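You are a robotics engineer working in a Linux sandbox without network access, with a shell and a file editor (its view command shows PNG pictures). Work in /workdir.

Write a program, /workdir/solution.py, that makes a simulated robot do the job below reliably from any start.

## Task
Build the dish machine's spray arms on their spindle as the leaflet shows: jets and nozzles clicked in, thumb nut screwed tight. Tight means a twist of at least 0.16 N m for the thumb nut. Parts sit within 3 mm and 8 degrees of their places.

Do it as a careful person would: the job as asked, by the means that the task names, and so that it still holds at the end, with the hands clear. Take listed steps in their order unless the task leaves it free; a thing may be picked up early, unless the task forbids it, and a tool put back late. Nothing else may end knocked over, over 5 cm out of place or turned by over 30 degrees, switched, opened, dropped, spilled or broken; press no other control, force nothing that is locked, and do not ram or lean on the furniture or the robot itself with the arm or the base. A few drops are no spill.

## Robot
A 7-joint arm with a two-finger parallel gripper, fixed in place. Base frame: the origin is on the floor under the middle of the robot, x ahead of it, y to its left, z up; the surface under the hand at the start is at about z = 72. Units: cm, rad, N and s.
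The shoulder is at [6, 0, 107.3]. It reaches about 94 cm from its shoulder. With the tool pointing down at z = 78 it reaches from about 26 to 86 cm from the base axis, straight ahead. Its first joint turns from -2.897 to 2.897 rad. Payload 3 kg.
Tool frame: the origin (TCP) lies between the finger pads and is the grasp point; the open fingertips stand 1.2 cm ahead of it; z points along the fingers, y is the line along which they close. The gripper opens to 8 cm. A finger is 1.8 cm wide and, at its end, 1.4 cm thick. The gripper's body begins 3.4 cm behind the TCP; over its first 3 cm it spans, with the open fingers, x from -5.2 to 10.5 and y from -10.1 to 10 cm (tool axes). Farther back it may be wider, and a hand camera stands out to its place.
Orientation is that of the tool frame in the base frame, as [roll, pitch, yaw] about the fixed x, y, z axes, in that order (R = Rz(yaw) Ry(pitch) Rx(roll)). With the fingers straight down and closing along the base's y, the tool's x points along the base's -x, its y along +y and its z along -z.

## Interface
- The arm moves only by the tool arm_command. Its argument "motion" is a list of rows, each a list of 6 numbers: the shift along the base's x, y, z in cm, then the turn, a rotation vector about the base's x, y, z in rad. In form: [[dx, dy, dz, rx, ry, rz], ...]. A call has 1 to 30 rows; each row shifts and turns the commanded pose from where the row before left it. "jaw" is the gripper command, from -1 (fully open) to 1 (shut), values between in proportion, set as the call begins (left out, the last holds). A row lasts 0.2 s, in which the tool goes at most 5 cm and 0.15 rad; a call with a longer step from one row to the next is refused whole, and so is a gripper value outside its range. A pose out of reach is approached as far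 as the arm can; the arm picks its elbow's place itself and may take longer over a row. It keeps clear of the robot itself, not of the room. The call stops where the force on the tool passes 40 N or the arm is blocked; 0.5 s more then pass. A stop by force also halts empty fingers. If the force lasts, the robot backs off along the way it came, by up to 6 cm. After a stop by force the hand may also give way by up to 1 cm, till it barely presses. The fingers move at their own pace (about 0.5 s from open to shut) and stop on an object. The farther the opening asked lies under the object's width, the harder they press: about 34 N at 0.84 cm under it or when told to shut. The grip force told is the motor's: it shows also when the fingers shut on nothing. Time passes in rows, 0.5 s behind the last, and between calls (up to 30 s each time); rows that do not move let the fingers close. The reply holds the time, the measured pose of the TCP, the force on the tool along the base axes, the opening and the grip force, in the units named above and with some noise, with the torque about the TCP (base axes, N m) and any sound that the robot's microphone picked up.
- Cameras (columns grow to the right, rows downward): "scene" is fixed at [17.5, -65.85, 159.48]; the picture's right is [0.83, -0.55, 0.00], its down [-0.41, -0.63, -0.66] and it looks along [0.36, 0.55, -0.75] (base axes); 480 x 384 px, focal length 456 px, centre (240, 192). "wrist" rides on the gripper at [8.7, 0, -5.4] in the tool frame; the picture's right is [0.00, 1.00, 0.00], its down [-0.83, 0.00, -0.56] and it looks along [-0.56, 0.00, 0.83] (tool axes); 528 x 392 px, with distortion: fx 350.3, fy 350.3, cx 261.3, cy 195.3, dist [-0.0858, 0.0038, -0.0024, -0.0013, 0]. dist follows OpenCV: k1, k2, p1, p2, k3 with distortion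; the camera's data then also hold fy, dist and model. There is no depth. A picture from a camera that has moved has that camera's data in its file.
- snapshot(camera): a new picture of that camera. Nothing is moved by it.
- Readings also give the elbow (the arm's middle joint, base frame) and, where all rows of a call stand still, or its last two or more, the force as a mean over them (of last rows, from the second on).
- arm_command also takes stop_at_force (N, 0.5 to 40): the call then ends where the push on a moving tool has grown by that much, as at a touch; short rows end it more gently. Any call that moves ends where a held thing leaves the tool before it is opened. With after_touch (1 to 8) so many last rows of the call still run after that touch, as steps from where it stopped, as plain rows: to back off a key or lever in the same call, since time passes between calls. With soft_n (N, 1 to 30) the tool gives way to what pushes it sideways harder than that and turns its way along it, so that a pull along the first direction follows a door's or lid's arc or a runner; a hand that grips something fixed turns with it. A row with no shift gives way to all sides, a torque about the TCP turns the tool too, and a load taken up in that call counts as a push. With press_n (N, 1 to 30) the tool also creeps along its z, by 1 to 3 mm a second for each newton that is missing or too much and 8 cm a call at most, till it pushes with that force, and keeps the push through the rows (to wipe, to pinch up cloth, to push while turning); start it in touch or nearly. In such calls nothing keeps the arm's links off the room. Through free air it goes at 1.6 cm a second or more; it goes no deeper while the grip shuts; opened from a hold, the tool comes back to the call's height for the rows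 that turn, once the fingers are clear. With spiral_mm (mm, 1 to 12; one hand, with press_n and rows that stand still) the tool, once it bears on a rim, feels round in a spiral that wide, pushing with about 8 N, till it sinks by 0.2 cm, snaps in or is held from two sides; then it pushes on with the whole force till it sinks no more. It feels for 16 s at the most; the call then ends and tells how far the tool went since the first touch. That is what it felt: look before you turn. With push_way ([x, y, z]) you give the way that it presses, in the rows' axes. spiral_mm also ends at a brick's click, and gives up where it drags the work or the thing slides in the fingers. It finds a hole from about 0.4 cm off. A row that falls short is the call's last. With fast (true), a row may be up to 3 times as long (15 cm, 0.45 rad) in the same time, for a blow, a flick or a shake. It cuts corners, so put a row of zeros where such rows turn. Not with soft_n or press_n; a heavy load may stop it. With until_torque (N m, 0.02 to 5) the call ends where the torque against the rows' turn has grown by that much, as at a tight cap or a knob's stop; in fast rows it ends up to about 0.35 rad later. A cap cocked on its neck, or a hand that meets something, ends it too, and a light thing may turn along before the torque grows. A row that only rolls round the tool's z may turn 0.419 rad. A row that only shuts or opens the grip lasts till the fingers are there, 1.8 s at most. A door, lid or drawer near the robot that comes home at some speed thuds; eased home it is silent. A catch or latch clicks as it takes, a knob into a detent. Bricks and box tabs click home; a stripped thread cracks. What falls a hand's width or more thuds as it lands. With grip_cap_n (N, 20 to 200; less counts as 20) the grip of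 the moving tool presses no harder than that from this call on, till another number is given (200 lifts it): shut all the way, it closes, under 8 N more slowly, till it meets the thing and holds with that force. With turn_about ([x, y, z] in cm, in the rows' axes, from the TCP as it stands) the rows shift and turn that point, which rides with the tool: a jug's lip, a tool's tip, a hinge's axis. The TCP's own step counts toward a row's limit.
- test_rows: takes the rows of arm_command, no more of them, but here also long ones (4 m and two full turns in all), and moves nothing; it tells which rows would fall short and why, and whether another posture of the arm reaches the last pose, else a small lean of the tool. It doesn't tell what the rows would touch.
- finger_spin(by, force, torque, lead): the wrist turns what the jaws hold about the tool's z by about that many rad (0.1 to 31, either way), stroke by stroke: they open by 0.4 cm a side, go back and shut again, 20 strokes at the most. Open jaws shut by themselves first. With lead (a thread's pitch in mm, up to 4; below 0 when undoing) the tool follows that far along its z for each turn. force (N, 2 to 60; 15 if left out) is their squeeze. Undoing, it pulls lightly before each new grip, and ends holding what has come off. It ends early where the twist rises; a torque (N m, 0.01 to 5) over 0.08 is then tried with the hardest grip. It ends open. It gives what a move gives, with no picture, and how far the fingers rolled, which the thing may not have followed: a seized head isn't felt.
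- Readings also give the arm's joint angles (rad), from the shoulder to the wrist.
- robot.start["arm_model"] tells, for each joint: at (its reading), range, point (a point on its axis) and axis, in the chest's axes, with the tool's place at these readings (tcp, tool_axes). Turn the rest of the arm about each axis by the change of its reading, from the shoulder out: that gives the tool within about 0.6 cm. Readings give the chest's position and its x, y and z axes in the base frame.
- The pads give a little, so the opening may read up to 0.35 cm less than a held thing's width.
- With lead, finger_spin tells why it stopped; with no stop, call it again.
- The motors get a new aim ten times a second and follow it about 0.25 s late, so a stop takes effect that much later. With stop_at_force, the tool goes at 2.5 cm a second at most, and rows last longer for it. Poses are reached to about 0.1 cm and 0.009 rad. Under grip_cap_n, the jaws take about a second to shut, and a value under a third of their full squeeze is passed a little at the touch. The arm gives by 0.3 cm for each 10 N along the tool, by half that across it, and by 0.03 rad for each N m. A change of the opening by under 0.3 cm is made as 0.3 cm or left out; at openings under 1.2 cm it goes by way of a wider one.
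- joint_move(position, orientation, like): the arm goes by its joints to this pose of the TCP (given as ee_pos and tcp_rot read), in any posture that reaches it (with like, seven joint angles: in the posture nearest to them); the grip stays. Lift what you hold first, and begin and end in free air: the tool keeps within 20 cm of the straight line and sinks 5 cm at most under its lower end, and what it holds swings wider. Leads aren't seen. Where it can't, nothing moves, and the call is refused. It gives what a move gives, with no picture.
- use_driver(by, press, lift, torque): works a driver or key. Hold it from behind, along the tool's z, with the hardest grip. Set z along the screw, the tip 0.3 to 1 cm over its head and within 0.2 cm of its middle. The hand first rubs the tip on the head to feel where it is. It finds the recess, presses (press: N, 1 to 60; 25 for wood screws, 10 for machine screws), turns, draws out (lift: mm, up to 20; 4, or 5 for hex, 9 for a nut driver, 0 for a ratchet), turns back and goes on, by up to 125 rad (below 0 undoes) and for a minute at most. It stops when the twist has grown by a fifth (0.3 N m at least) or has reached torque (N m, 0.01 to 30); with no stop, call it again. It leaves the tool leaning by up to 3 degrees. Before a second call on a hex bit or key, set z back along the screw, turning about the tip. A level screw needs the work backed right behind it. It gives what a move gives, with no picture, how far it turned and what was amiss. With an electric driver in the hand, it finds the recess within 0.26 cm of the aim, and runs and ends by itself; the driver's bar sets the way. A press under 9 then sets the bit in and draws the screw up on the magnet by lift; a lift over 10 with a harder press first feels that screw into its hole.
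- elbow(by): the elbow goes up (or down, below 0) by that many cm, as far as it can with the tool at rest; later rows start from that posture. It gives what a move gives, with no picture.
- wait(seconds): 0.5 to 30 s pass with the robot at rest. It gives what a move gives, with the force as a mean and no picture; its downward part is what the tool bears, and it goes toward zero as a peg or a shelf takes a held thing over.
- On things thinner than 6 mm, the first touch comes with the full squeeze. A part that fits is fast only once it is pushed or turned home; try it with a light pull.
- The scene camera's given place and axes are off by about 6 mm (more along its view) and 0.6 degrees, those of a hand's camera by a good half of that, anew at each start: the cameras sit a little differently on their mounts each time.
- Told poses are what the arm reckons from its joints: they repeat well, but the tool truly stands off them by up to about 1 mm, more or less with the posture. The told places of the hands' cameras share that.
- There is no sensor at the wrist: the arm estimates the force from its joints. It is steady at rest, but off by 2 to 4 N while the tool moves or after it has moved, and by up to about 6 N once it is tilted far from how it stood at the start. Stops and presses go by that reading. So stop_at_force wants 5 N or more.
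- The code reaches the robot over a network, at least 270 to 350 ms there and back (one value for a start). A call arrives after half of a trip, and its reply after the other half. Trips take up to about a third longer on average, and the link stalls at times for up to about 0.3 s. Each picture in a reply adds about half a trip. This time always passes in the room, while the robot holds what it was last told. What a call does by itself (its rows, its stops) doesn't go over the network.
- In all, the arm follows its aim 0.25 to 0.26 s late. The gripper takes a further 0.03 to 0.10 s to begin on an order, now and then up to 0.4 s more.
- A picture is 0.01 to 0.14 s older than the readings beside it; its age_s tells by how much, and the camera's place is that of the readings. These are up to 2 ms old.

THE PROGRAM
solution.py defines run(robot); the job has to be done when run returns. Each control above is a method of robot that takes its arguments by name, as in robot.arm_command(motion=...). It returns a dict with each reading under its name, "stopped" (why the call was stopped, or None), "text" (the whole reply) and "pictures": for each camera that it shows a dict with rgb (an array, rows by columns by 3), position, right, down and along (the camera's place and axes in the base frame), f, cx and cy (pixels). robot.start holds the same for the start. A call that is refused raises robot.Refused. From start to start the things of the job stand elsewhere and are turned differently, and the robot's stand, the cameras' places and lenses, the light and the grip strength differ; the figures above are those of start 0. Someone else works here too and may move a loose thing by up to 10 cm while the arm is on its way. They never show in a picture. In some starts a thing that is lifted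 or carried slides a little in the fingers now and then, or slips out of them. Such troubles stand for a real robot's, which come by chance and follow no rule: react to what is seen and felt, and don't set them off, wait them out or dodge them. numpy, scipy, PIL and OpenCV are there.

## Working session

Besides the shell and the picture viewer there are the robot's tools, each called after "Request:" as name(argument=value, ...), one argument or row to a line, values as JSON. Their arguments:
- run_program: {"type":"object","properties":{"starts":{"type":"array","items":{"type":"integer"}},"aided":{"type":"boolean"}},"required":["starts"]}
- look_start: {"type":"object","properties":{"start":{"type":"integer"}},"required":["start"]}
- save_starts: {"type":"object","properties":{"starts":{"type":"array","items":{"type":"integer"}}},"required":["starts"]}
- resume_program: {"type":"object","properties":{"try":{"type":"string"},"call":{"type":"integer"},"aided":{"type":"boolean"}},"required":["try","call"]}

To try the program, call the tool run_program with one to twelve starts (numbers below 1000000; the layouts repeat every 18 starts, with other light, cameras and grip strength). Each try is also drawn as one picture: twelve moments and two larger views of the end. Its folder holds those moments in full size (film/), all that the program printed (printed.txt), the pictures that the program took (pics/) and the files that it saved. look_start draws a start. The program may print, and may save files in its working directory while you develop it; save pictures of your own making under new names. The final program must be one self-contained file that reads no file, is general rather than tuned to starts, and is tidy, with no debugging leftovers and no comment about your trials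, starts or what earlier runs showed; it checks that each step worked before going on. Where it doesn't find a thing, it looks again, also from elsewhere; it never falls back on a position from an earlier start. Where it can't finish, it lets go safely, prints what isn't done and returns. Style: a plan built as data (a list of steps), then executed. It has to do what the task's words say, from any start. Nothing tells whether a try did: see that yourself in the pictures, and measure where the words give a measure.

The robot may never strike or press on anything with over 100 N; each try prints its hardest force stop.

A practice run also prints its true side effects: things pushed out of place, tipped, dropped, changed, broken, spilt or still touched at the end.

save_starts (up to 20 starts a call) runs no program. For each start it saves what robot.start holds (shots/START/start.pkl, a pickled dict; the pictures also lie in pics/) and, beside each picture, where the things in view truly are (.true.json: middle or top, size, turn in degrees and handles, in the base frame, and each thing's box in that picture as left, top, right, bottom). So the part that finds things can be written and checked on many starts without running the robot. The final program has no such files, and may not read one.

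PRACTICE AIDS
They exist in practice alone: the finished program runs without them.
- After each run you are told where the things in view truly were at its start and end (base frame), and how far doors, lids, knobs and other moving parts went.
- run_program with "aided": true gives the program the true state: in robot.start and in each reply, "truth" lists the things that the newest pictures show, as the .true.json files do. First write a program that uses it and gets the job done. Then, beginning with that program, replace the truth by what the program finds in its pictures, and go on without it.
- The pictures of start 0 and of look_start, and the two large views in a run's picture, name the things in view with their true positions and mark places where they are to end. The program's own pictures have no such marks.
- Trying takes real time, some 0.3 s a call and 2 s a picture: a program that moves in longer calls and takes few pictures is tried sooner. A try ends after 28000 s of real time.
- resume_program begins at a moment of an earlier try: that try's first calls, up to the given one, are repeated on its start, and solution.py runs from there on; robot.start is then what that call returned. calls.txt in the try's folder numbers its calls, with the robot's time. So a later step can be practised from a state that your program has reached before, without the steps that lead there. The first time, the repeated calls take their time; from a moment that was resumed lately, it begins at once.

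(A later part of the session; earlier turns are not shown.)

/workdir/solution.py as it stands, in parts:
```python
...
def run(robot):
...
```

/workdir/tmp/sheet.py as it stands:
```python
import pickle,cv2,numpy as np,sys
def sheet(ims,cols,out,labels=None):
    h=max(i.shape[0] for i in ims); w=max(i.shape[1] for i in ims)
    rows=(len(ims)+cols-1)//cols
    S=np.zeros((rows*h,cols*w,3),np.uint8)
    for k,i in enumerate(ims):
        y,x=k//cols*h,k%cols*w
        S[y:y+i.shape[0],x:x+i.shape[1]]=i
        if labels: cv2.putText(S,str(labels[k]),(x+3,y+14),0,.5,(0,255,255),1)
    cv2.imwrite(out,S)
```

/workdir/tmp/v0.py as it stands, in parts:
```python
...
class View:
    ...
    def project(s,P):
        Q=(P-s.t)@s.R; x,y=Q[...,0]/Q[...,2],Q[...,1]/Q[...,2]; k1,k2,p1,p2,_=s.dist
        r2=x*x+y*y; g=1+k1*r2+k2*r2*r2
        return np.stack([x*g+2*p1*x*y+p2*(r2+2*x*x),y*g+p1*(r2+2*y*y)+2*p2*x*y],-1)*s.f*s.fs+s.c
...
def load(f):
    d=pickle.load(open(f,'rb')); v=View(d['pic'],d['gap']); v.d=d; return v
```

Request:
run_program(
  starts=[120,121,122,123,124,125],
  aided=true,
)

```text
start 120: the program ran to its end; ended at 23 s after 17 calls; force stops 0; side effects: none; picture: runs/009_start120/film.png
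truly, at the start (base frame, cm): arm bearing middle [57.3, 42.1, 74.4], turned -72.0 degrees; wash arm middle [75.8, 35.2, 73.2], turned 92.0 degrees; arm spacer middle [59.8, 15.3, 73.1], turned 14.0 degrees; rinse arm middle [75.4, -7.6, 73.0], turned -84.0 degrees; thrust washer middle [62.1, -17.0, 74.8], turned -87.0 degrees; red jet middle [44.6, 26.8, 73.0], turned -112.0 degrees; blue jet middle [54.7, 53.2, 73.0], turned 132.0 degrees; blue jet middle [69.8, 52.1, 73.0], turned 76.0 degrees; red jet middle [39.9, 33.1, 73.0], turned 25.0 degrees; rinse nozzle middle [54.7, 0.3, 72.7], turned -126.0 degrees; rinse nozzle middle [82.3, 10.9, 72.7], turned -131.0 degrees; rinse nozzle middle [54.6, -27.0, 72.7], turned 13.0 degrees; rinse nozzle middle [71.2, 10.0, 72.7], turned -111.0 degrees; thumb nut middle [51.8, -17.5, 72.8], turned -29.0 degrees
truly, at the end (base frame, cm): arm bearing middle [57.3, 42.1, 74.4], turned -72.0 degrees; wash arm middle [75.8, 35.2, 73.2], turned 92.0 degrees; arm spacer middle [59.8, 15.3, 73.1], turned 14.0 degrees; rinse arm middle [75.4, -7.6, 73.0], turned -84.0 degrees; thrust washer middle [62.1, -17.0, 74.8], turned -87.0 degrees; red jet middle [44.6, 26.8, 73.0], turned -112.0 degrees; blue jet middle [54.7, 53.2, 73.0], turned 132.0 degrees; blue jet middle [69.8, 52.1, 73.0], turned 76.0 degrees; red jet middle [39.9, 33.1, 73.0], turned 25.0 degrees; rinse nozzle middle [54.7, 0.3, 72.7], turned -126.0 degrees; rinse nozzle middle [82.3, 10.9, 72.7], turned -131.0 degrees; rinse nozzle middle [54.6, -27.0, 72.7], turned 13.0 degrees; rinse nozzle middle [71.2, 10.0, 72.7], turned -111.0 degrees; thumb nut middle [51.8, -17.5, 72.8], turned -29.0 degrees; nozzle rack middle [59.1, -13.1, 73.3], turned -87.0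 degrees; spray arm leaflet middle [96.7, 16.4, 85.3], turned -90.0 degrees

start 121: the program ran to its end; ended at 23 s after 17 calls; force stops 0; side effects: none; picture: runs/009_start121/film.png
truly, at the start (base frame, cm): arm bearing middle [40.3, 43.0, 72.5], turned 28.0 degrees; wash arm middle [36.8, 78.5, 73.2], turned 120.0 degrees; arm spacer middle [56.2, 43.8, 73.1], turned -166.0 degrees; rinse arm middle [72.2, 43.7, 73.0], turned 131.0 degrees; thrust washer middle [71.6, 27.8, 74.8], turned -45.0 degrees; red jet middle [24.8, 57.3, 73.0], turned -64.0 degrees; blue jet middle [11.7, 59.3, 73.0], turned -167.0 degrees; blue jet middle [50.6, 31.6, 73.0], turned 7.0 degrees; red jet middle [53.7, 60.2, 73.0], turned 15.0 degrees; rinse nozzle middle [57.2, 54.7, 72.7], turned -120.0 degrees; rinse nozzle middle [43.8, 36.2, 72.7], turned 54.0 degrees; rinse nozzle middle [50.6, 38.9, 72.7], turned -132.0 degrees; rinse nozzle middle [60.5, 24.1, 72.7], turned 156.0 degrees; thumb nut middle [60.8, 58.0, 72.8], turned 17.0 degrees
truly, at the end (base frame, cm): arm bearing middle [40.3, 43.0, 72.5], turned 28.0 degrees; wash arm middle [36.8, 78.5, 73.2], turned 120.0 degrees; arm spacer middle [56.2, 43.8, 73.1], turned -166.0 degrees; rinse arm middle [72.2, 43.7, 73.0], turned 131.0 degrees; thrust washer middle [71.6, 27.8, 74.8], turned -45.0 degrees; red jet middle [24.8, 57.3, 73.0], turned -64.0 degrees; blue jet middle [11.7, 59.3, 73.0], turned -167.0 degrees; blue jet middle [50.6, 31.6, 73.0], turned 7.0 degrees; red jet middle [53.7, 60.2, 73.0], turned 15.0 degrees; rinse nozzle middle [57.2, 54.7, 72.7], turned -120.0 degrees; rinse nozzle middle [43.8, 36.2, 72.7], turned 54.0 degrees; rinse nozzle middle [50.6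, 38.9, 72.7], turned -132.0 degrees; rinse nozzle middle [60.5, 24.1, 72.7], turned 156.0 degrees; thumb nut middle [60.8, 58.0, 72.8], turned 17.0 degrees; nozzle rack middle [66.8, 28.6, 73.3], turned -45.0 degrees; spray arm leaflet middle [66.8, 75.3, 85.3], turned -45.0 degrees

start 122: the program ran to its end; ended at 22 s after 17 calls; force stops 0; side effects: none; picture: runs/009_start122/film.png
truly, at the start (base frame, cm): arm bearing middle [48.5, 14.0, 72.5], turned 1.0 degrees; wash arm middle [72.7, 19.4, 73.2], turned -84.0 degrees; arm spacer middle [55.3, 2.8, 73.1], turned 157.0 degrees; rinse arm middle [64.6, -28.9, 73.0], turned -84.0 degrees; thrust washer middle [52.9, -37.1, 74.8], turned -91.0 degrees; red jet middle [43.3, 11.0, 73.0], turned -171.0 degrees; blue jet middle [65.0, 4.5, 73.0], turned -69.0 degrees; blue jet middle [45.7, 26.1, 73.0], turned -24.0 degrees; red jet middle [51.5, -10.7, 73.0], turned 162.0 degrees; rinse nozzle middle [77.1, -20.2, 72.7], turned -142.0 degrees; rinse nozzle middle [73.2, -19.9, 72.7], turned 42.0 degrees; rinse nozzle middle [58.9, -46.4, 72.7], turned -164.0 degrees; rinse nozzle middle [49.7, -16.3, 72.7], turned 136.0 degrees; thumb nut middle [71.9, -4.0, 72.8], turned -162.0 degrees; nozzle rack middle [50.1, -33.1, 73.3], turned -91.0 degrees
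truly, at the end (base frame, cm): arm bearing middle [48.5, 14.0, 72.5], turned 1.0 degrees; wash arm middle [72.7, 19.4, 73.2], turned -84.0 degrees; arm spacer middle [55.3, 2.8, 73.1], turned 157.0 degrees; rinse arm middle [64.6, -28.9, 73.0], turned -84.0 degrees; thrust washer middle [52.9, -37.1, 74.8], turned -91.0 degrees; red jet middle [43.3, 11.0, 73.0], turned -171.0 degrees; blue jet middle [65.0, 4.5, 73.0], turned -69.0 degrees; blue jet middle [45.7, 26.1, 73.0], turned -24.0 degrees; red jet middle [51.5, -10.7, 73.0], turned 162.0 degrees; rinse nozzle middle [77.1, -20.2, 72.7], turned -142.0 degrees; rinse nozzle middle [73.2, -19.9, 72.7], turned 42.0 degrees; rinse nozzle middle [58.9, -46.4, 72.7], turned -164.0 degrees; rinse nozzle middle [49.7, -16.3, 72.7], turned 136.0 degrees; thumb nut middle [71.9, -4.0, 72.8], turned -162.0 degrees; spray arm leaflet middle [90.6, -13.9, 85.3], turned -91.0 degrees; jet rack middle [57.5, 20.0, 73.2], turned -90.0 degrees

start 123: the program ran to its end; ended at 24 s after 17 calls; force stops 0; side effects: none; picture: runs/009_start123/film.png
truly, at the start (base frame, cm): arm bearing middle [46.3, 8.1, 73.5], turned -125.0 degrees; wash arm middle [70.4, 23.5, 73.2], turned -103.0 degrees; arm spacer middle [80.5, 26.0, 73.1], turned -60.0 degrees; rinse arm middle [78.8, -19.5, 73.0], turned 90.0 degrees; thrust washer middle [66.4, -35.0, 74.8], turned -87.0 degrees; red jet middle [58.2, 33.3, 73.0], turned -153.0 degrees; blue jet middle [78.8, 1.4, 73.0], turned -135.0 degrees; blue jet middle [49.2, -2.7, 73.0], turned -149.0 degrees; red jet middle [61.5, 1.9, 73.0], turned 85.0 degrees; rinse nozzle middle [62.2, -17.7, 72.7], turned -80.0 degrees; rinse nozzle middle [53.7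, -28.3, 72.7], turned 93.0 degrees; rinse nozzle middle [67.0, -13.2, 72.7], turned 142.0 degrees; rinse nozzle middle [65.9, -45.3, 72.7], turned -19.0 degrees; thumb nut middle [73.9, -39.3, 72.8], turned -28.0 degrees
truly, at the end (base frame, cm): arm bearing middle [46.3, 8.1, 73.5], turned -125.0 degrees; wash arm middle [70.4, 23.5, 73.2], turned -103.0 degrees; arm spacer middle [80.5, 26.0, 73.1], turned -60.0 degrees; rinse arm middle [78.8, -19.5, 73.0], turned 90.0 degrees; thrust washer middle [66.4, -35.0, 74.8], turned -87.0 degrees; red jet middle [58.2, 33.3, 73.0], turned -153.0 degrees; blue jet middle [78.8, 1.4, 73.0], turned -135.0 degrees; blue jet middle [49.2, -2.7, 73.0], turned -149.0 degrees; red jet middle [61.5, 1.9, 73.0], turned 85.0 degrees; rinse nozzle middle [62.2, -17.7, 72.7], turned -80.0 degrees; rinse nozzle middle [53.7, -28.3, 72.7], turned 93.0 degrees; rinse nozzle middle [67.0, -13.2, 72.7], turned 142.0 degrees; rinse nozzle middle [65.9, -45.3, 72.7], turned -19.0 degrees; thumb nut middle [73.9, -39.3, 72.8], turned -28.0 degrees; nozzle rack middle [63.4, -31.1, 73.3], turned -87.0 degrees; spray arm leaflet middle [95.6, -3.7, 85.3], turned -87.0 degrees

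start 124: the program ran to its end; ended at 23 s after 17 calls; force stops 0; side effects: none; picture: runs/009_start124/film.png
truly, at the start (base frame, cm): arm bearing middle [69.6, -9.7, 72.8], turned -160.0 degrees; wash arm middle [82.2, 13.0, 73.2], turned 78.0 degrees; arm spacer middle [65.9, -4.9, 73.1], turned 101.0 degrees; rinse arm middle [81.2, -45.2, 73.0], turned -117.0 degrees; thrust washer middle [68.6, -49.1, 74.8], turned -89.0 degrees; red jet middle [61.9, -11.0, 73.0], turned -22.0 degrees; blue jet middle [84.8, -14.2, 73.0], turned -123.0 degrees; blue jet middle [73.5, 25.3, 73.0], turned -167.0 degrees; red jet middle [77.9, -8.6, 73.0], turned -96.0 degrees; rinse nozzle middle [55.8, -34.9, 72.7], turned -74.0 degrees; rinse nozzle middle [85.5, -21.3, 72.7], turned 54.0 degrees; rinse nozzle middle [81.6, -25.0, 72.7], turned 134.0 degrees; rinse nozzle middle [73.6, -20.0, 73.3], turned 34.0 degrees; thumb nut middle [75.3, -30.6, 72.8], turned -3.0 degrees; jet rack middle [67.5, 10.0, 73.2], turned -90.0 degrees
truly, at the end (base frame, cm): arm bearing middle [69.6, -9.7, 72.8], turned -160.0 degrees; wash arm middle [82.2, 13.0, 73.2], turned 78.0 degrees; arm spacer middle [65.9, -4.9, 73.1], turned 101.0 degrees; rinse arm middle [81.2, -45.2, 73.0], turned -117.0 degrees; thrust washer middle [68.6, -49.1, 74.8], turned -89.0 degrees; red jet middle [61.9, -11.0, 73.0], turned -22.0 degrees; blue jet middle [84.8, -14.2, 73.0], turned -123.0 degrees; blue jet middle [73.5, 25.3, 73.0], turned -167.0 degrees; red jet middle [77.9, -8.6, 73.0], turned -96.0 degrees; rinse nozzle middle [55.8, -34.9, 72.7], turned -74.0 degrees; rinse nozzle middle [85.5, -21.3, 72.7], turned 54.0 degrees; rinse nozzle middle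 [81.6, -25.0, 72.7], turned 134.0 degrees; rinse nozzle middle [73.6, -20.0, 73.3], turned 34.0 degrees; thumb nut middle [75.3, -30.6, 72.8], turned -3.0 degrees; jet rack middle [67.5, 10.0, 73.2], turned -90.0 degrees; spray arm leaflet middle [102.3, -17.3, 85.3], turned -90.0 degrees

start 125: the program ran to its end; ended at 25 s after 17 calls; force stops 0; side effects: none; picture: runs/009_start125/film.png
truly, at the start (base frame, cm): arm bearing middle [30.6, 61.7, 74.4], turned 13.0 degrees; wash arm middle [41.2, 74.1, 73.2], turned -53.0 degrees; arm spacer middle [61.8, 51.7, 73.1], turned 14.0 degrees; rinse arm middle [77.7, 36.1, 73.0], turned 124.0 degrees; thrust washer middle [71.6, 27.8, 74.8], turned -45.0 degrees; red jet middle [10.7, 65.2, 73.0], turned -70.0 degrees; blue jet middle [38.4, 48.3, 73.0], turned -89.0 degrees; blue jet middle [47.6, 38.6, 73.0], turned 109.0 degrees; red jet middle [24.0, 43.8, 73.0], turned -85.0 degrees; rinse nozzle middle [77.8, 20.8, 72.7], turned -57.0 degrees; rinse nozzle middle [42.0, 50.9, 72.7], turned 113.0 degrees; rinse nozzle middle [54.8, 35.5, 72.7], turned -55.0 degrees; rinse nozzle middle [54.0, 30.4, 72.7], turned 19.0 degrees; thumb nut middle [57.9, 45.7, 72.8], turned 159.0 degrees
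truly, at the end (base frame, cm): arm bearing middle [30.6, 61.7, 74.4], turned 13.0 degrees; wash arm middle [41.2, 74.1, 73.2], turned -53.0 degrees; arm spacer middle [61.8, 51.7, 73.1], turned 14.0 degrees; rinse arm middle [77.7, 36.1, 73.0], turned 124.0 degrees; thrust washer middle [71.6, 27.8, 74.8], turned -45.0 degrees; red jet middle [10.7, 65.2, 73.0], turned -70.0 degrees; blue jet middle [38.4, 48.3, 73.0], turned -89.0 degrees; blue jet middle [47.6, 38.6, 73.0], turned 109.0 degrees; red jet middle [24.0, 43.8, 73.0], turned -85.0 degrees; rinse nozzle middle [77.8, 20.8, 72.7], turned -57.0 degrees; rinse nozzle middle [42.0, 50.9, 72.7], turned 113.0 degrees; rinse nozzle middle [54.8, 35.5, 72.7], turned -55.0 degrees; rinse nozzle middle [54.0, 30.4, 72.7], turned 19.0 degrees; thumb nut middle [57.9, 45.7, 72.8], turned 159.0 degrees; jet rack middle [30.8, 65.2, 73.2], turned -42.0 degrees; nozzle rack middle [66.8, 28.6, 73.3], turned -45.0 degrees
```

```bash
cd /workdir
cat > tmp/lf.py <<'E'
import sys,glob; sys.path.insert(0,'tmp')
from v0 import *; from sheet import sheet
ims=[]
for n in range(108,126):
    d=glob.glob(f'runs/00[89]_start{n}')[0]
    T={}
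    for f in glob.glob(d+'/*.pkl'):
        for t in pickle.load(open(f,'rb'))['truth'] or []: T[(t['name'],tuple(t['centre']))]=t
    pickle.dump(list(T.values()),open(d+'/truth.pk','wb'))
    L=[t for t in T.values() if 'leaflet' in t['name']]
    if not L: print(n,'none'); continue
    t=L[0]; a=np.radians(t['yaw']); ex=np.array([np.cos(a),np.sin(a),0]); f=np.array([-ex[1],ex[0],0]); up=f*.52+np.array([0,0,.854])
    if n==108: print(t)
    v=load(d+'/l.pkl'); S=9
    A,B=np.meshgrid(np.arange(-24,24,1/S),np.arange(17,-17,-1/S)); uv=v.project(np.array(t['centre'])+A[...,None]*ex+B[...,None]*up).astype('f4')
    ims.append(cv2.remap(v.rgb[:,:,::-1].copy(),uv[...,0],uv[...,1],cv2.INTER_CUBIC)[110:300,100:420])
sheet(ims,5,'tmp/a.png')
E
python3 tmp/lf.py
```

```text
{'name': 'spray arm leaflet', 'centre': [96.4, -2.0, 85.3], 'size': [42.0, 19.3, 26.5], 'yaw': -88.0, 'tilt': 0, 'foot_top_z': [72.0, 98.5]}
```

View /workdir/tmp/a.png

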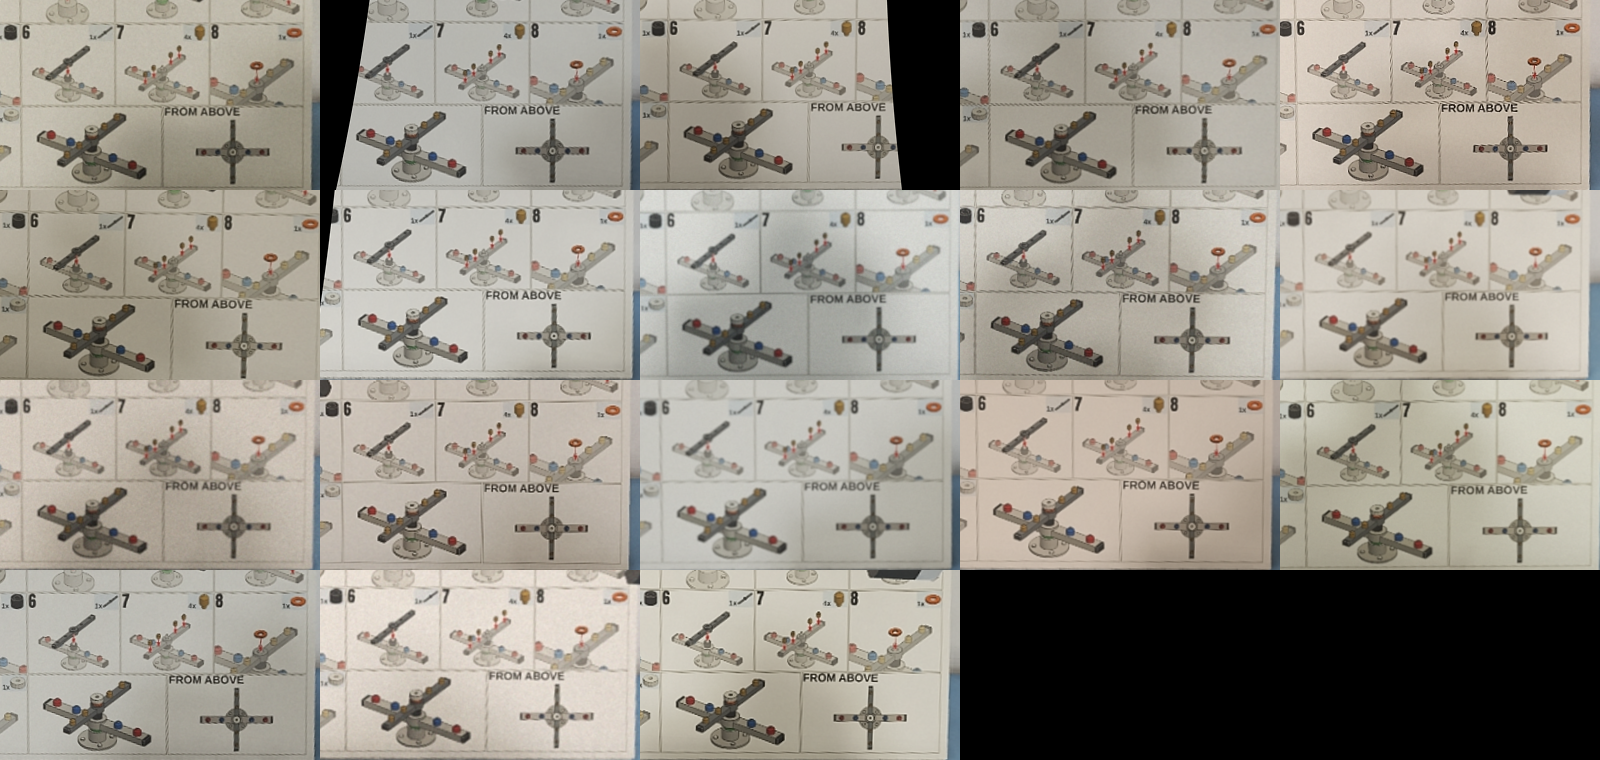

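```bash
cd /workdir && ls -la . tmp src runs | head -100
```

```text
.:
total 40
drwxr-xr-x  8 agent agent 4096 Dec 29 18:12 .
drwxr-xr-x 22 root  root  4096 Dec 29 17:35 ..
drwxr-xr-x  2 agent agent 4096 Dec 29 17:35 pics
drwxr-xr-x 25 agent agent 4096 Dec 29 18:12 runs
drwxr-xr-x 25 agent agent 4096 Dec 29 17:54 shots
-rw-r--r--  1 agent agent 3103 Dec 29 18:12 solution.py
drwxr-xr-x  2 agent agent 4096 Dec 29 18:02 src
drwxr-xr-x  3 agent agent 4096 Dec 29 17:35 start0
drwxr-xr-x  2 agent agent 4096 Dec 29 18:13 tmp

runs:
total 100
drwxr-xr-x 25 agent agent 4096 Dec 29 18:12 .
drwxr-xr-x  8 agent agent 4096 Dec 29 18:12 ..
drwxr-xr-x  4 agent agent 4096 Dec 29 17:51 002_start0
drwxr-xr-x  4 agent agent 4096 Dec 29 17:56 004_start0
drwxr-xr-x  4 agent agent 4096 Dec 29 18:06 005_start0
drwxr-xr-x  4 agent agent 4096 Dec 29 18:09 006_start0
drwxr-xr-x  4 agent agent 4096 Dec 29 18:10 007_start0
drwxr-xr-x  4 agent agent 4096 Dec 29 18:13 008_start108
drwxr-xr-x  4 agent agent 4096 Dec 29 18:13 008_start109
drwxr-xr-x  4 agent agent 4096 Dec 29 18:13 008_start110
drwxr-xr-x  4 agent agent 4096 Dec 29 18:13 008_start111
drwxr-xr-x  4 agent agent 4096 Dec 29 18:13 008_start112
drwxr-xr-x  4 agent agent 4096 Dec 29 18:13 008_start113
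drwxr-xr-x  4 agent agent 4096 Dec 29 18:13 008_start114
drwxr-xr-x  4 agent agent 4096 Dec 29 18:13 008_start115
drwxr-xr-x  4 agent agent 4096 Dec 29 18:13 008_start116
drwxr-xr-x  4 agent agent 4096 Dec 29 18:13 008_start117
drwxr-xr-x  4 agent agent 4096 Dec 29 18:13 008_start118
drwxr-xr-x  4 agent agent 4096 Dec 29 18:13 008_start119
drwxr-xr-x  4 agent agent 4096 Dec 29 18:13 009_start120
drwxr-xr-x  4 agent agent 4096 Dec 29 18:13 009_start121
drwxr-xr-x  4 agent agent 4096 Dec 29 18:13 009_start122
drwxr-xr-x  4 agent agent 4096 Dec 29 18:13 009_start123
drwxr-xr-x  4 agent agent 4096 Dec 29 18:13 009_start124
drwxr-xr-x  4 agent agent 4096 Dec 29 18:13 009_start125

src:
total 8
drwxr-xr-x 2 agent agent 4096 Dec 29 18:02 .
drwxr-xr-x 8 agent agent 4096 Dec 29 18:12 ..

tmp:
total 2792
drwxr-xr-x 2 agent agent    4096 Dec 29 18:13 .
drwxr-xr-x 8 agent agent    4096 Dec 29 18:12 ..
-rw-r--r-- 1 agent agent 1721080 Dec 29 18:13 a.png
-rw-r--r-- 1 agent agent 1064474 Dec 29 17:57 b.png
-rw-r--r-- 1 agent agent     652 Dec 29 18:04 cal0.pkl
-rw-r--r-- 1 agent agent     892 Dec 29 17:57 hg.py
-rw-r--r-- 1 agent agent    1193 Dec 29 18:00 k1.py
-rw-r--r-- 1 agent agent    1539 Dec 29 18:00 kin.py
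-rw-r--r-- 1 agent agent     915 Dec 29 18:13 lf.py
-rw-r--r-- 1 agent agent    1657 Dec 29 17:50 lib0.py
-rw-r--r-- 1 agent agent    2492 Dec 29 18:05 lib1.py
-rw-r--r-- 1 agent agent    2201 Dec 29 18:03 m1.py
-rw-r--r-- 1 agent agent    1467 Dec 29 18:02 m2.py
-rw-r--r-- 1 agent agent    2641 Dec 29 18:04 m3.py
-rw-r--r-- 1 agent agent     322 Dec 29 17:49 px.py
-rw-r--r-- 1 agent agent     421 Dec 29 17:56 sheet.py
-rw-r--r-- 1 agent agent     346 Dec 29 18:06 show.py
-rw-r--r-- 1 agent agent     533 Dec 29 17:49 tab.py
-rw-r--r-- 1 agent agent    3706 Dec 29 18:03 v0.py
```

```bash
cd /workdir && cat tmp/lib1.py tmp/v0.py tmp/kin.py tmp/show.py
```

```text
import numpy as np, pickle, math
from scipy.spatial.transform import Rotation as Rot
DOWN=np.diag([-1.,1,-1])
np.set_printoptions(suppress=True,linewidth=200)
def rv(v): return Rot.from_rotvec(v).as_matrix()
class B:
    def __init__(s,robot):
        s.r=robot; s.last=robot.start; s.n=0
        s.p,s.R=s.meas()
    def meas(s): return np.array(s.last['ee_pos'],float),Rot.from_euler('xyz',s.last['tcp_rot']).as_matrix()
    def rows(s,p,R,step=5,turn=0.15):
        d=np.array(p)-s.p; w=Rot.from_matrix(R@s.R.T).as_rotvec()
        n=max(1,math.ceil(max(np.linalg.norm(d)/step,np.linalg.norm(w)/turn)*1.01))
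        return [[float(x) for x in np.r_[d,w]/n]]*n
    def show(s,tag):
        p,R=s.meas(); L=s.last
        extra=[l for l in L['text'].split('\n') if not l.startswith(('time','ee_pos','tcp_rot','contact','moment','finger_gap','grasp_f','joint','elbow','chest'))]
        print(tag,np.round(s.p,2),'err',np.round(p-s.p,2),np.round(Rot.from_matrix(R@s.R.T).as_rotvec()*1000),'F',L['contact_force'],'gap',L['finger_gap'],L['grasp_force'],'t',L['time'],L['stopped'] or '',extra or '')
    def go(s,p=None,R=None,step=4,turn=.14,z=0,**k):
        R=s.R if R is None else R; p=s.p if p is None else np.array(p,float)
        rows=s.rows(p,R,step,turn)+[[0]*6]*z
        for i in range(0,len(rows),30):
            s.last=s.r.arm_command(motion=rows[i:i+30],**k)
        s.p,s.R=p,R; s.show('go')
        if s.last['stopped'] or 'press_n' in k or 'soft_n' in k: s.p,s.R=s.meas()
        return s.last
    def by(s,d,**k): return s.go(s.p+d,**k)
    def jaw(s,w,**k):
        s.last=s.r.arm_command(motion=[[0]*6],jaw=1-w/4,**k); s.show('jaw')
    def wait(s,t): s.last=s.r.wait(seconds=t); s.show('wait')
    def jm(s,p,R,**k):
        s.last=s.r.joint_move(position=[float(x) for x in p],orientation=[float(x) for x in Rot.from_matrix(R).as_euler('xyz')],**k); s.p,s.R=np.array(p,float),R; s.show('jm'); print(s.last['joint angles'])
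    def snap(s,name,cam='wrist',what=()):
        r=s.r.snapshot(camera=cam)
        pickle.dump(dict(pic=r['pictures'][cam],p=s.p,R=s.R,truth=r.get('truth'),gap=s.last['finger_gap']),open(name+'.pkl','wb'))
        print('snap',name,[(t['name'],t['centre'],t['yaw'],t['tilt']) for t in (r.get('truth') or []) if t['name'] in what])
        return r
def tool(yaw=0,pitch=0): return rv([0,0,yaw])@rv([0,-pitch,0])@DOWN
CAM=np.array([8.7,0,-5.4]); AL=np.array([-.56,0,.83])
def aim(target,R,dist): return np.array(target)-R@(CAM+AL*dist)
D=np.pi/180
import numpy as np, cv2, pickle, math
from scipy.spatial.transform import Rotation as Rot
def rv(v): return Rot.from_rotvec(v).as_matrix()
def unit(v): return v/np.linalg.norm(v,axis=-1,keepdims=True)
MOUNT_P=np.array([8.66,0,-5.32]); _a=unit(np.array([-.562,0,.827])); MOUNT_R=np.c_[[0,1,0],np.cross(_a,[0,1,0]),_a]
class View:
    def __init__(s,pic,gap=8):
        s.pic=pic; s.rgb=pic['rgb']; s.gap=gap
        s.R0=np.c_[pic['right'],pic['down'],pic['along']]; U,_,V=np.linalg.svd(s.R0); s.R0=U@V; s.t0=np.array(pic['position'],float)
        s.f=pic['f']; s.c=np.array([pic['cx'],pic['cy']]); s.dist=np.array(pic.get('dist',np.zeros(5)))
        s.img=np.sqrt(cv2.GaussianBlur(s.rgb.astype('f4'),(0,0),.6)+4)*16
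        s.toolR=s.R0@MOUNT_R.T; s.toolp=s.t0-s.toolR@MOUNT_P
        s.calib(np.zeros(6))
    def calib(s,c):
        s.t=s.t0+s.toolR@c[:3]; s.R=s.toolR@rv(c[3:6])@MOUNT_R; s.fs=1+(c[6] if len(c)>6 else 0)
    def project(s,P):
        Q=(P-s.t)@s.R; x,y=Q[...,0]/Q[...,2],Q[...,1]/Q[...,2]; k1,k2,p1,p2,_=s.dist
        r2=x*x+y*y; g=1+k1*r2+k2*r2*r2
        return np.stack([x*g+2*p1*x*y+p2*(r2+2*x*x),y*g+p1*(r2+2*y*y)+2*p2*x*y],-1)*s.f*s.fs+s.c
    def rays(s,uv):
        K=np.array([[s.f,0,s.c[0]],[0,s.f,s.c[1]],[0,0,1]])
        xy=cv2.undistortPoints(np.array(uv,float).reshape(-1,1,2),K,s.dist)[:,0]
        return unit(np.c_[xy,np.ones(len(xy))]@s.R.T)
    def hit(s,uv,z):
        d=s.rays(uv); return s.t+d*((z-s.t[2])/d[:,2])[:,None]
def lathe_edges(prof,eye,n=48,m=6,off=(0,0,0)):
    prof=np.array(prof,float); off=np.array(off,float); eye=eye-off
    d=np.roll(prof,-1,0)-prof; N=np.c_[d[:,1],-d[:,0]]/(np.linalg.norm(d,axis=1)[:,None]+1e-12)
    rho=np.hypot(eye[0],eye[1]); fe=np.arctan2(eye[1],eye[0]); out=[]
    def lift(rz,ph): return np.stack(np.broadcast_arrays(rz[...,0]*np.cos(ph),rz[...,0]*np.sin(ph),rz[...,1]),-1)
    for i,p in enumerate(prof):
        if p[0]>1e-6:
            ph=fe+(np.arange(n)+.5)*2*np.pi/n
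            out.append((lift(p,ph),np.c_[-np.sin(ph),np.cos(ph),0*ph],lift(N[i-1],ph),lift(N[i],ph)))
        if True:
            c=np.clip((p[0]-N[i,1]*(eye[2]-p[1])/max(N[i,0],1e-3))/rho,-1,1)
            for sg in (1,-1):
                ph=np.full(m,fe+sg*np.arccos(c)); q=p+d[i]*((np.arange(m)+1)/(m+1))[:,None]
                e=.05 if abs(c)<1 and N[i,0]>.3 else 0
                out.append((lift(q,ph),unit(lift(d[i],ph)),lift(N[i],ph-sg*e)*(e>0),lift(N[i],ph+sg*e)*(e>0)))
    P,T,A,B=[np.concatenate(x) for x in zip(*out)]
    return P+off,T,A,B
def lathe_inside(prof,Q,eps=.01):
    prof=np.array(prof,float); r=np.hypot(Q[...,0],Q[...,1]); z=Q[...,2]; ins=np.zeros(r.shape,bool)
    for a,b in zip(prof,np.roll(prof,-1,0)):
        if abs(a[1]-b[1])>1e-9:
            ins^=((a[1]>z)!=(b[1]>z))&(r+eps<a[0]+(z-a[1])*(b[0]-a[0])/(b[1]-a[1]))
    return ins
def search(v,uv,n,L,img=None,sig=None):
    img=v.img if img is None else img
    s=np.arange(-L-1,L+1.01,.5); t=np.c_[-n[:,1],n[:,0]]
    pr=0
    for o in (-1,0,1):
        X=(uv[:,None]+n[:,None]*s[:,None]+t[:,None]*o).astype('f4')
        pr=pr+cv2.remap(img,X[...,0],X[...,1],cv2.INTER_LINEAR)/3
    g=np.linalg.norm(pr[:,2:]-pr[:,:-2],axis=2); s=s[1:-1]
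    pk=(g[:,1:-1]>=g[:,2:])&(g[:,1:-1]>=g[:,:-2]); sc=pk*np.sqrt(g[:,1:-1])*np.exp(-.5*(s[1:-1]/(sig or L*.6))**2)
    k=sc.argmax(1)+1; i=np.arange(len(k)); a,b,c=g[i,k-1],g[i,k],g[i,k+1]
    return s[k]+.25*np.clip((a-c)/(a-2*b+c-1e-6),-1,1),b*(sc.max(1)>0)
def frame(p,axis):
    z=unit(np.array(axis,float)); x=unit(np.cross([.1,.2,.97] if abs(z[2])<.7 else [0,1,0],z)); return np.c_[x,np.cross(z,x),z],np.array(p,float)
def load(f):
    d=pickle.load(open(f,'rb')); v=View(d['pic'],d['gap']); v.d=d; return v
import numpy as np,pickle
from scipy.spatial.transform import Rotation as Rot
class Arm:
    def __init__(s,start):
        m=start['arm_model']; s.q0=np.array(m['at']); s.lo,s.hi=np.array(m['range']).T
        s.pt=np.array(m['point'])+start['chest position']; s.ax=np.array(m['axis']); s.ax/=np.linalg.norm(s.ax,axis=1)[:,None]
        s.tcp=np.array(m['tcp'])+start['chest position']; s.R=np.array(m['tool_axes']).T
        s.K=np.array([np.cross(np.eye(3),a) for a in s.ax]); s.K2=s.K@s.K
    def fk(s,q):
        n=len(q); R=np.tile(np.eye(3),(n,1,1)); t=np.zeros((n,3)); P=[];A=[]
        for j in range(7):
            d=q[:,j]-s.q0[j]; Q=np.eye(3)+np.sin(d)[:,None,None]*s.K[j]+(1-np.cos(d))[:,None,None]*s.K2[j]
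            p=R@s.pt[j]+t; P.append(p); A.append(R@s.ax[j]); R=R@Q; t=p-R@s.pt[j]
        return R@s.tcp+t,R@s.R,np.stack(P,1),np.stack(A,1)
    def ik(s,p,R,q,it=60,margin=.08):
        q=q.copy()
        for i in range(it):
            pp,RR,P,A=s.fk(q)
            e=np.c_[(p-pp)/40,Rot.from_matrix(R@RR.transpose(0,2,1)).as_rotvec()]
            J=np.concatenate([np.cross(A,pp[:,None]-P)/40,A],2)
            g=np.einsum('nij,nj->ni',J,e)
            free=~(((q<=s.lo+margin)&(g<0))|((q>=s.hi-margin)&(g>0)))
            J=J*free[...,None]
            dq=np.einsum('nij,nj->ni',J,np.linalg.solve(J.transpose(0,2,1)@J+2e-3*np.eye(6),e[...,None])[...,0])
            dq*=np.minimum(1,.3/(np.abs(dq).max(1)+1e-9))[:,None]
            q=np.clip(q+dq,s.lo+margin,s.hi-margin)
        return q,np.linalg.norm(e,axis=1)
import sys; sys.path.insert(0,'tmp')
from sheet import *
import glob
run=sorted(glob.glob('runs/%03d_*'%int(sys.argv[1])))[0]; F=sys.argv[2].split(','); cols=int(sys.argv[3]) if len(sys.argv)>3 else 3
ims=[]
for f in F:
    p=pickle.load(open(f'{run}/{f}.pkl','rb'))['pic']; im=p['rgb'][:,:,::-1]
    ims.append(im)
sheet(ims,cols,'tmp/a.png',F)
```

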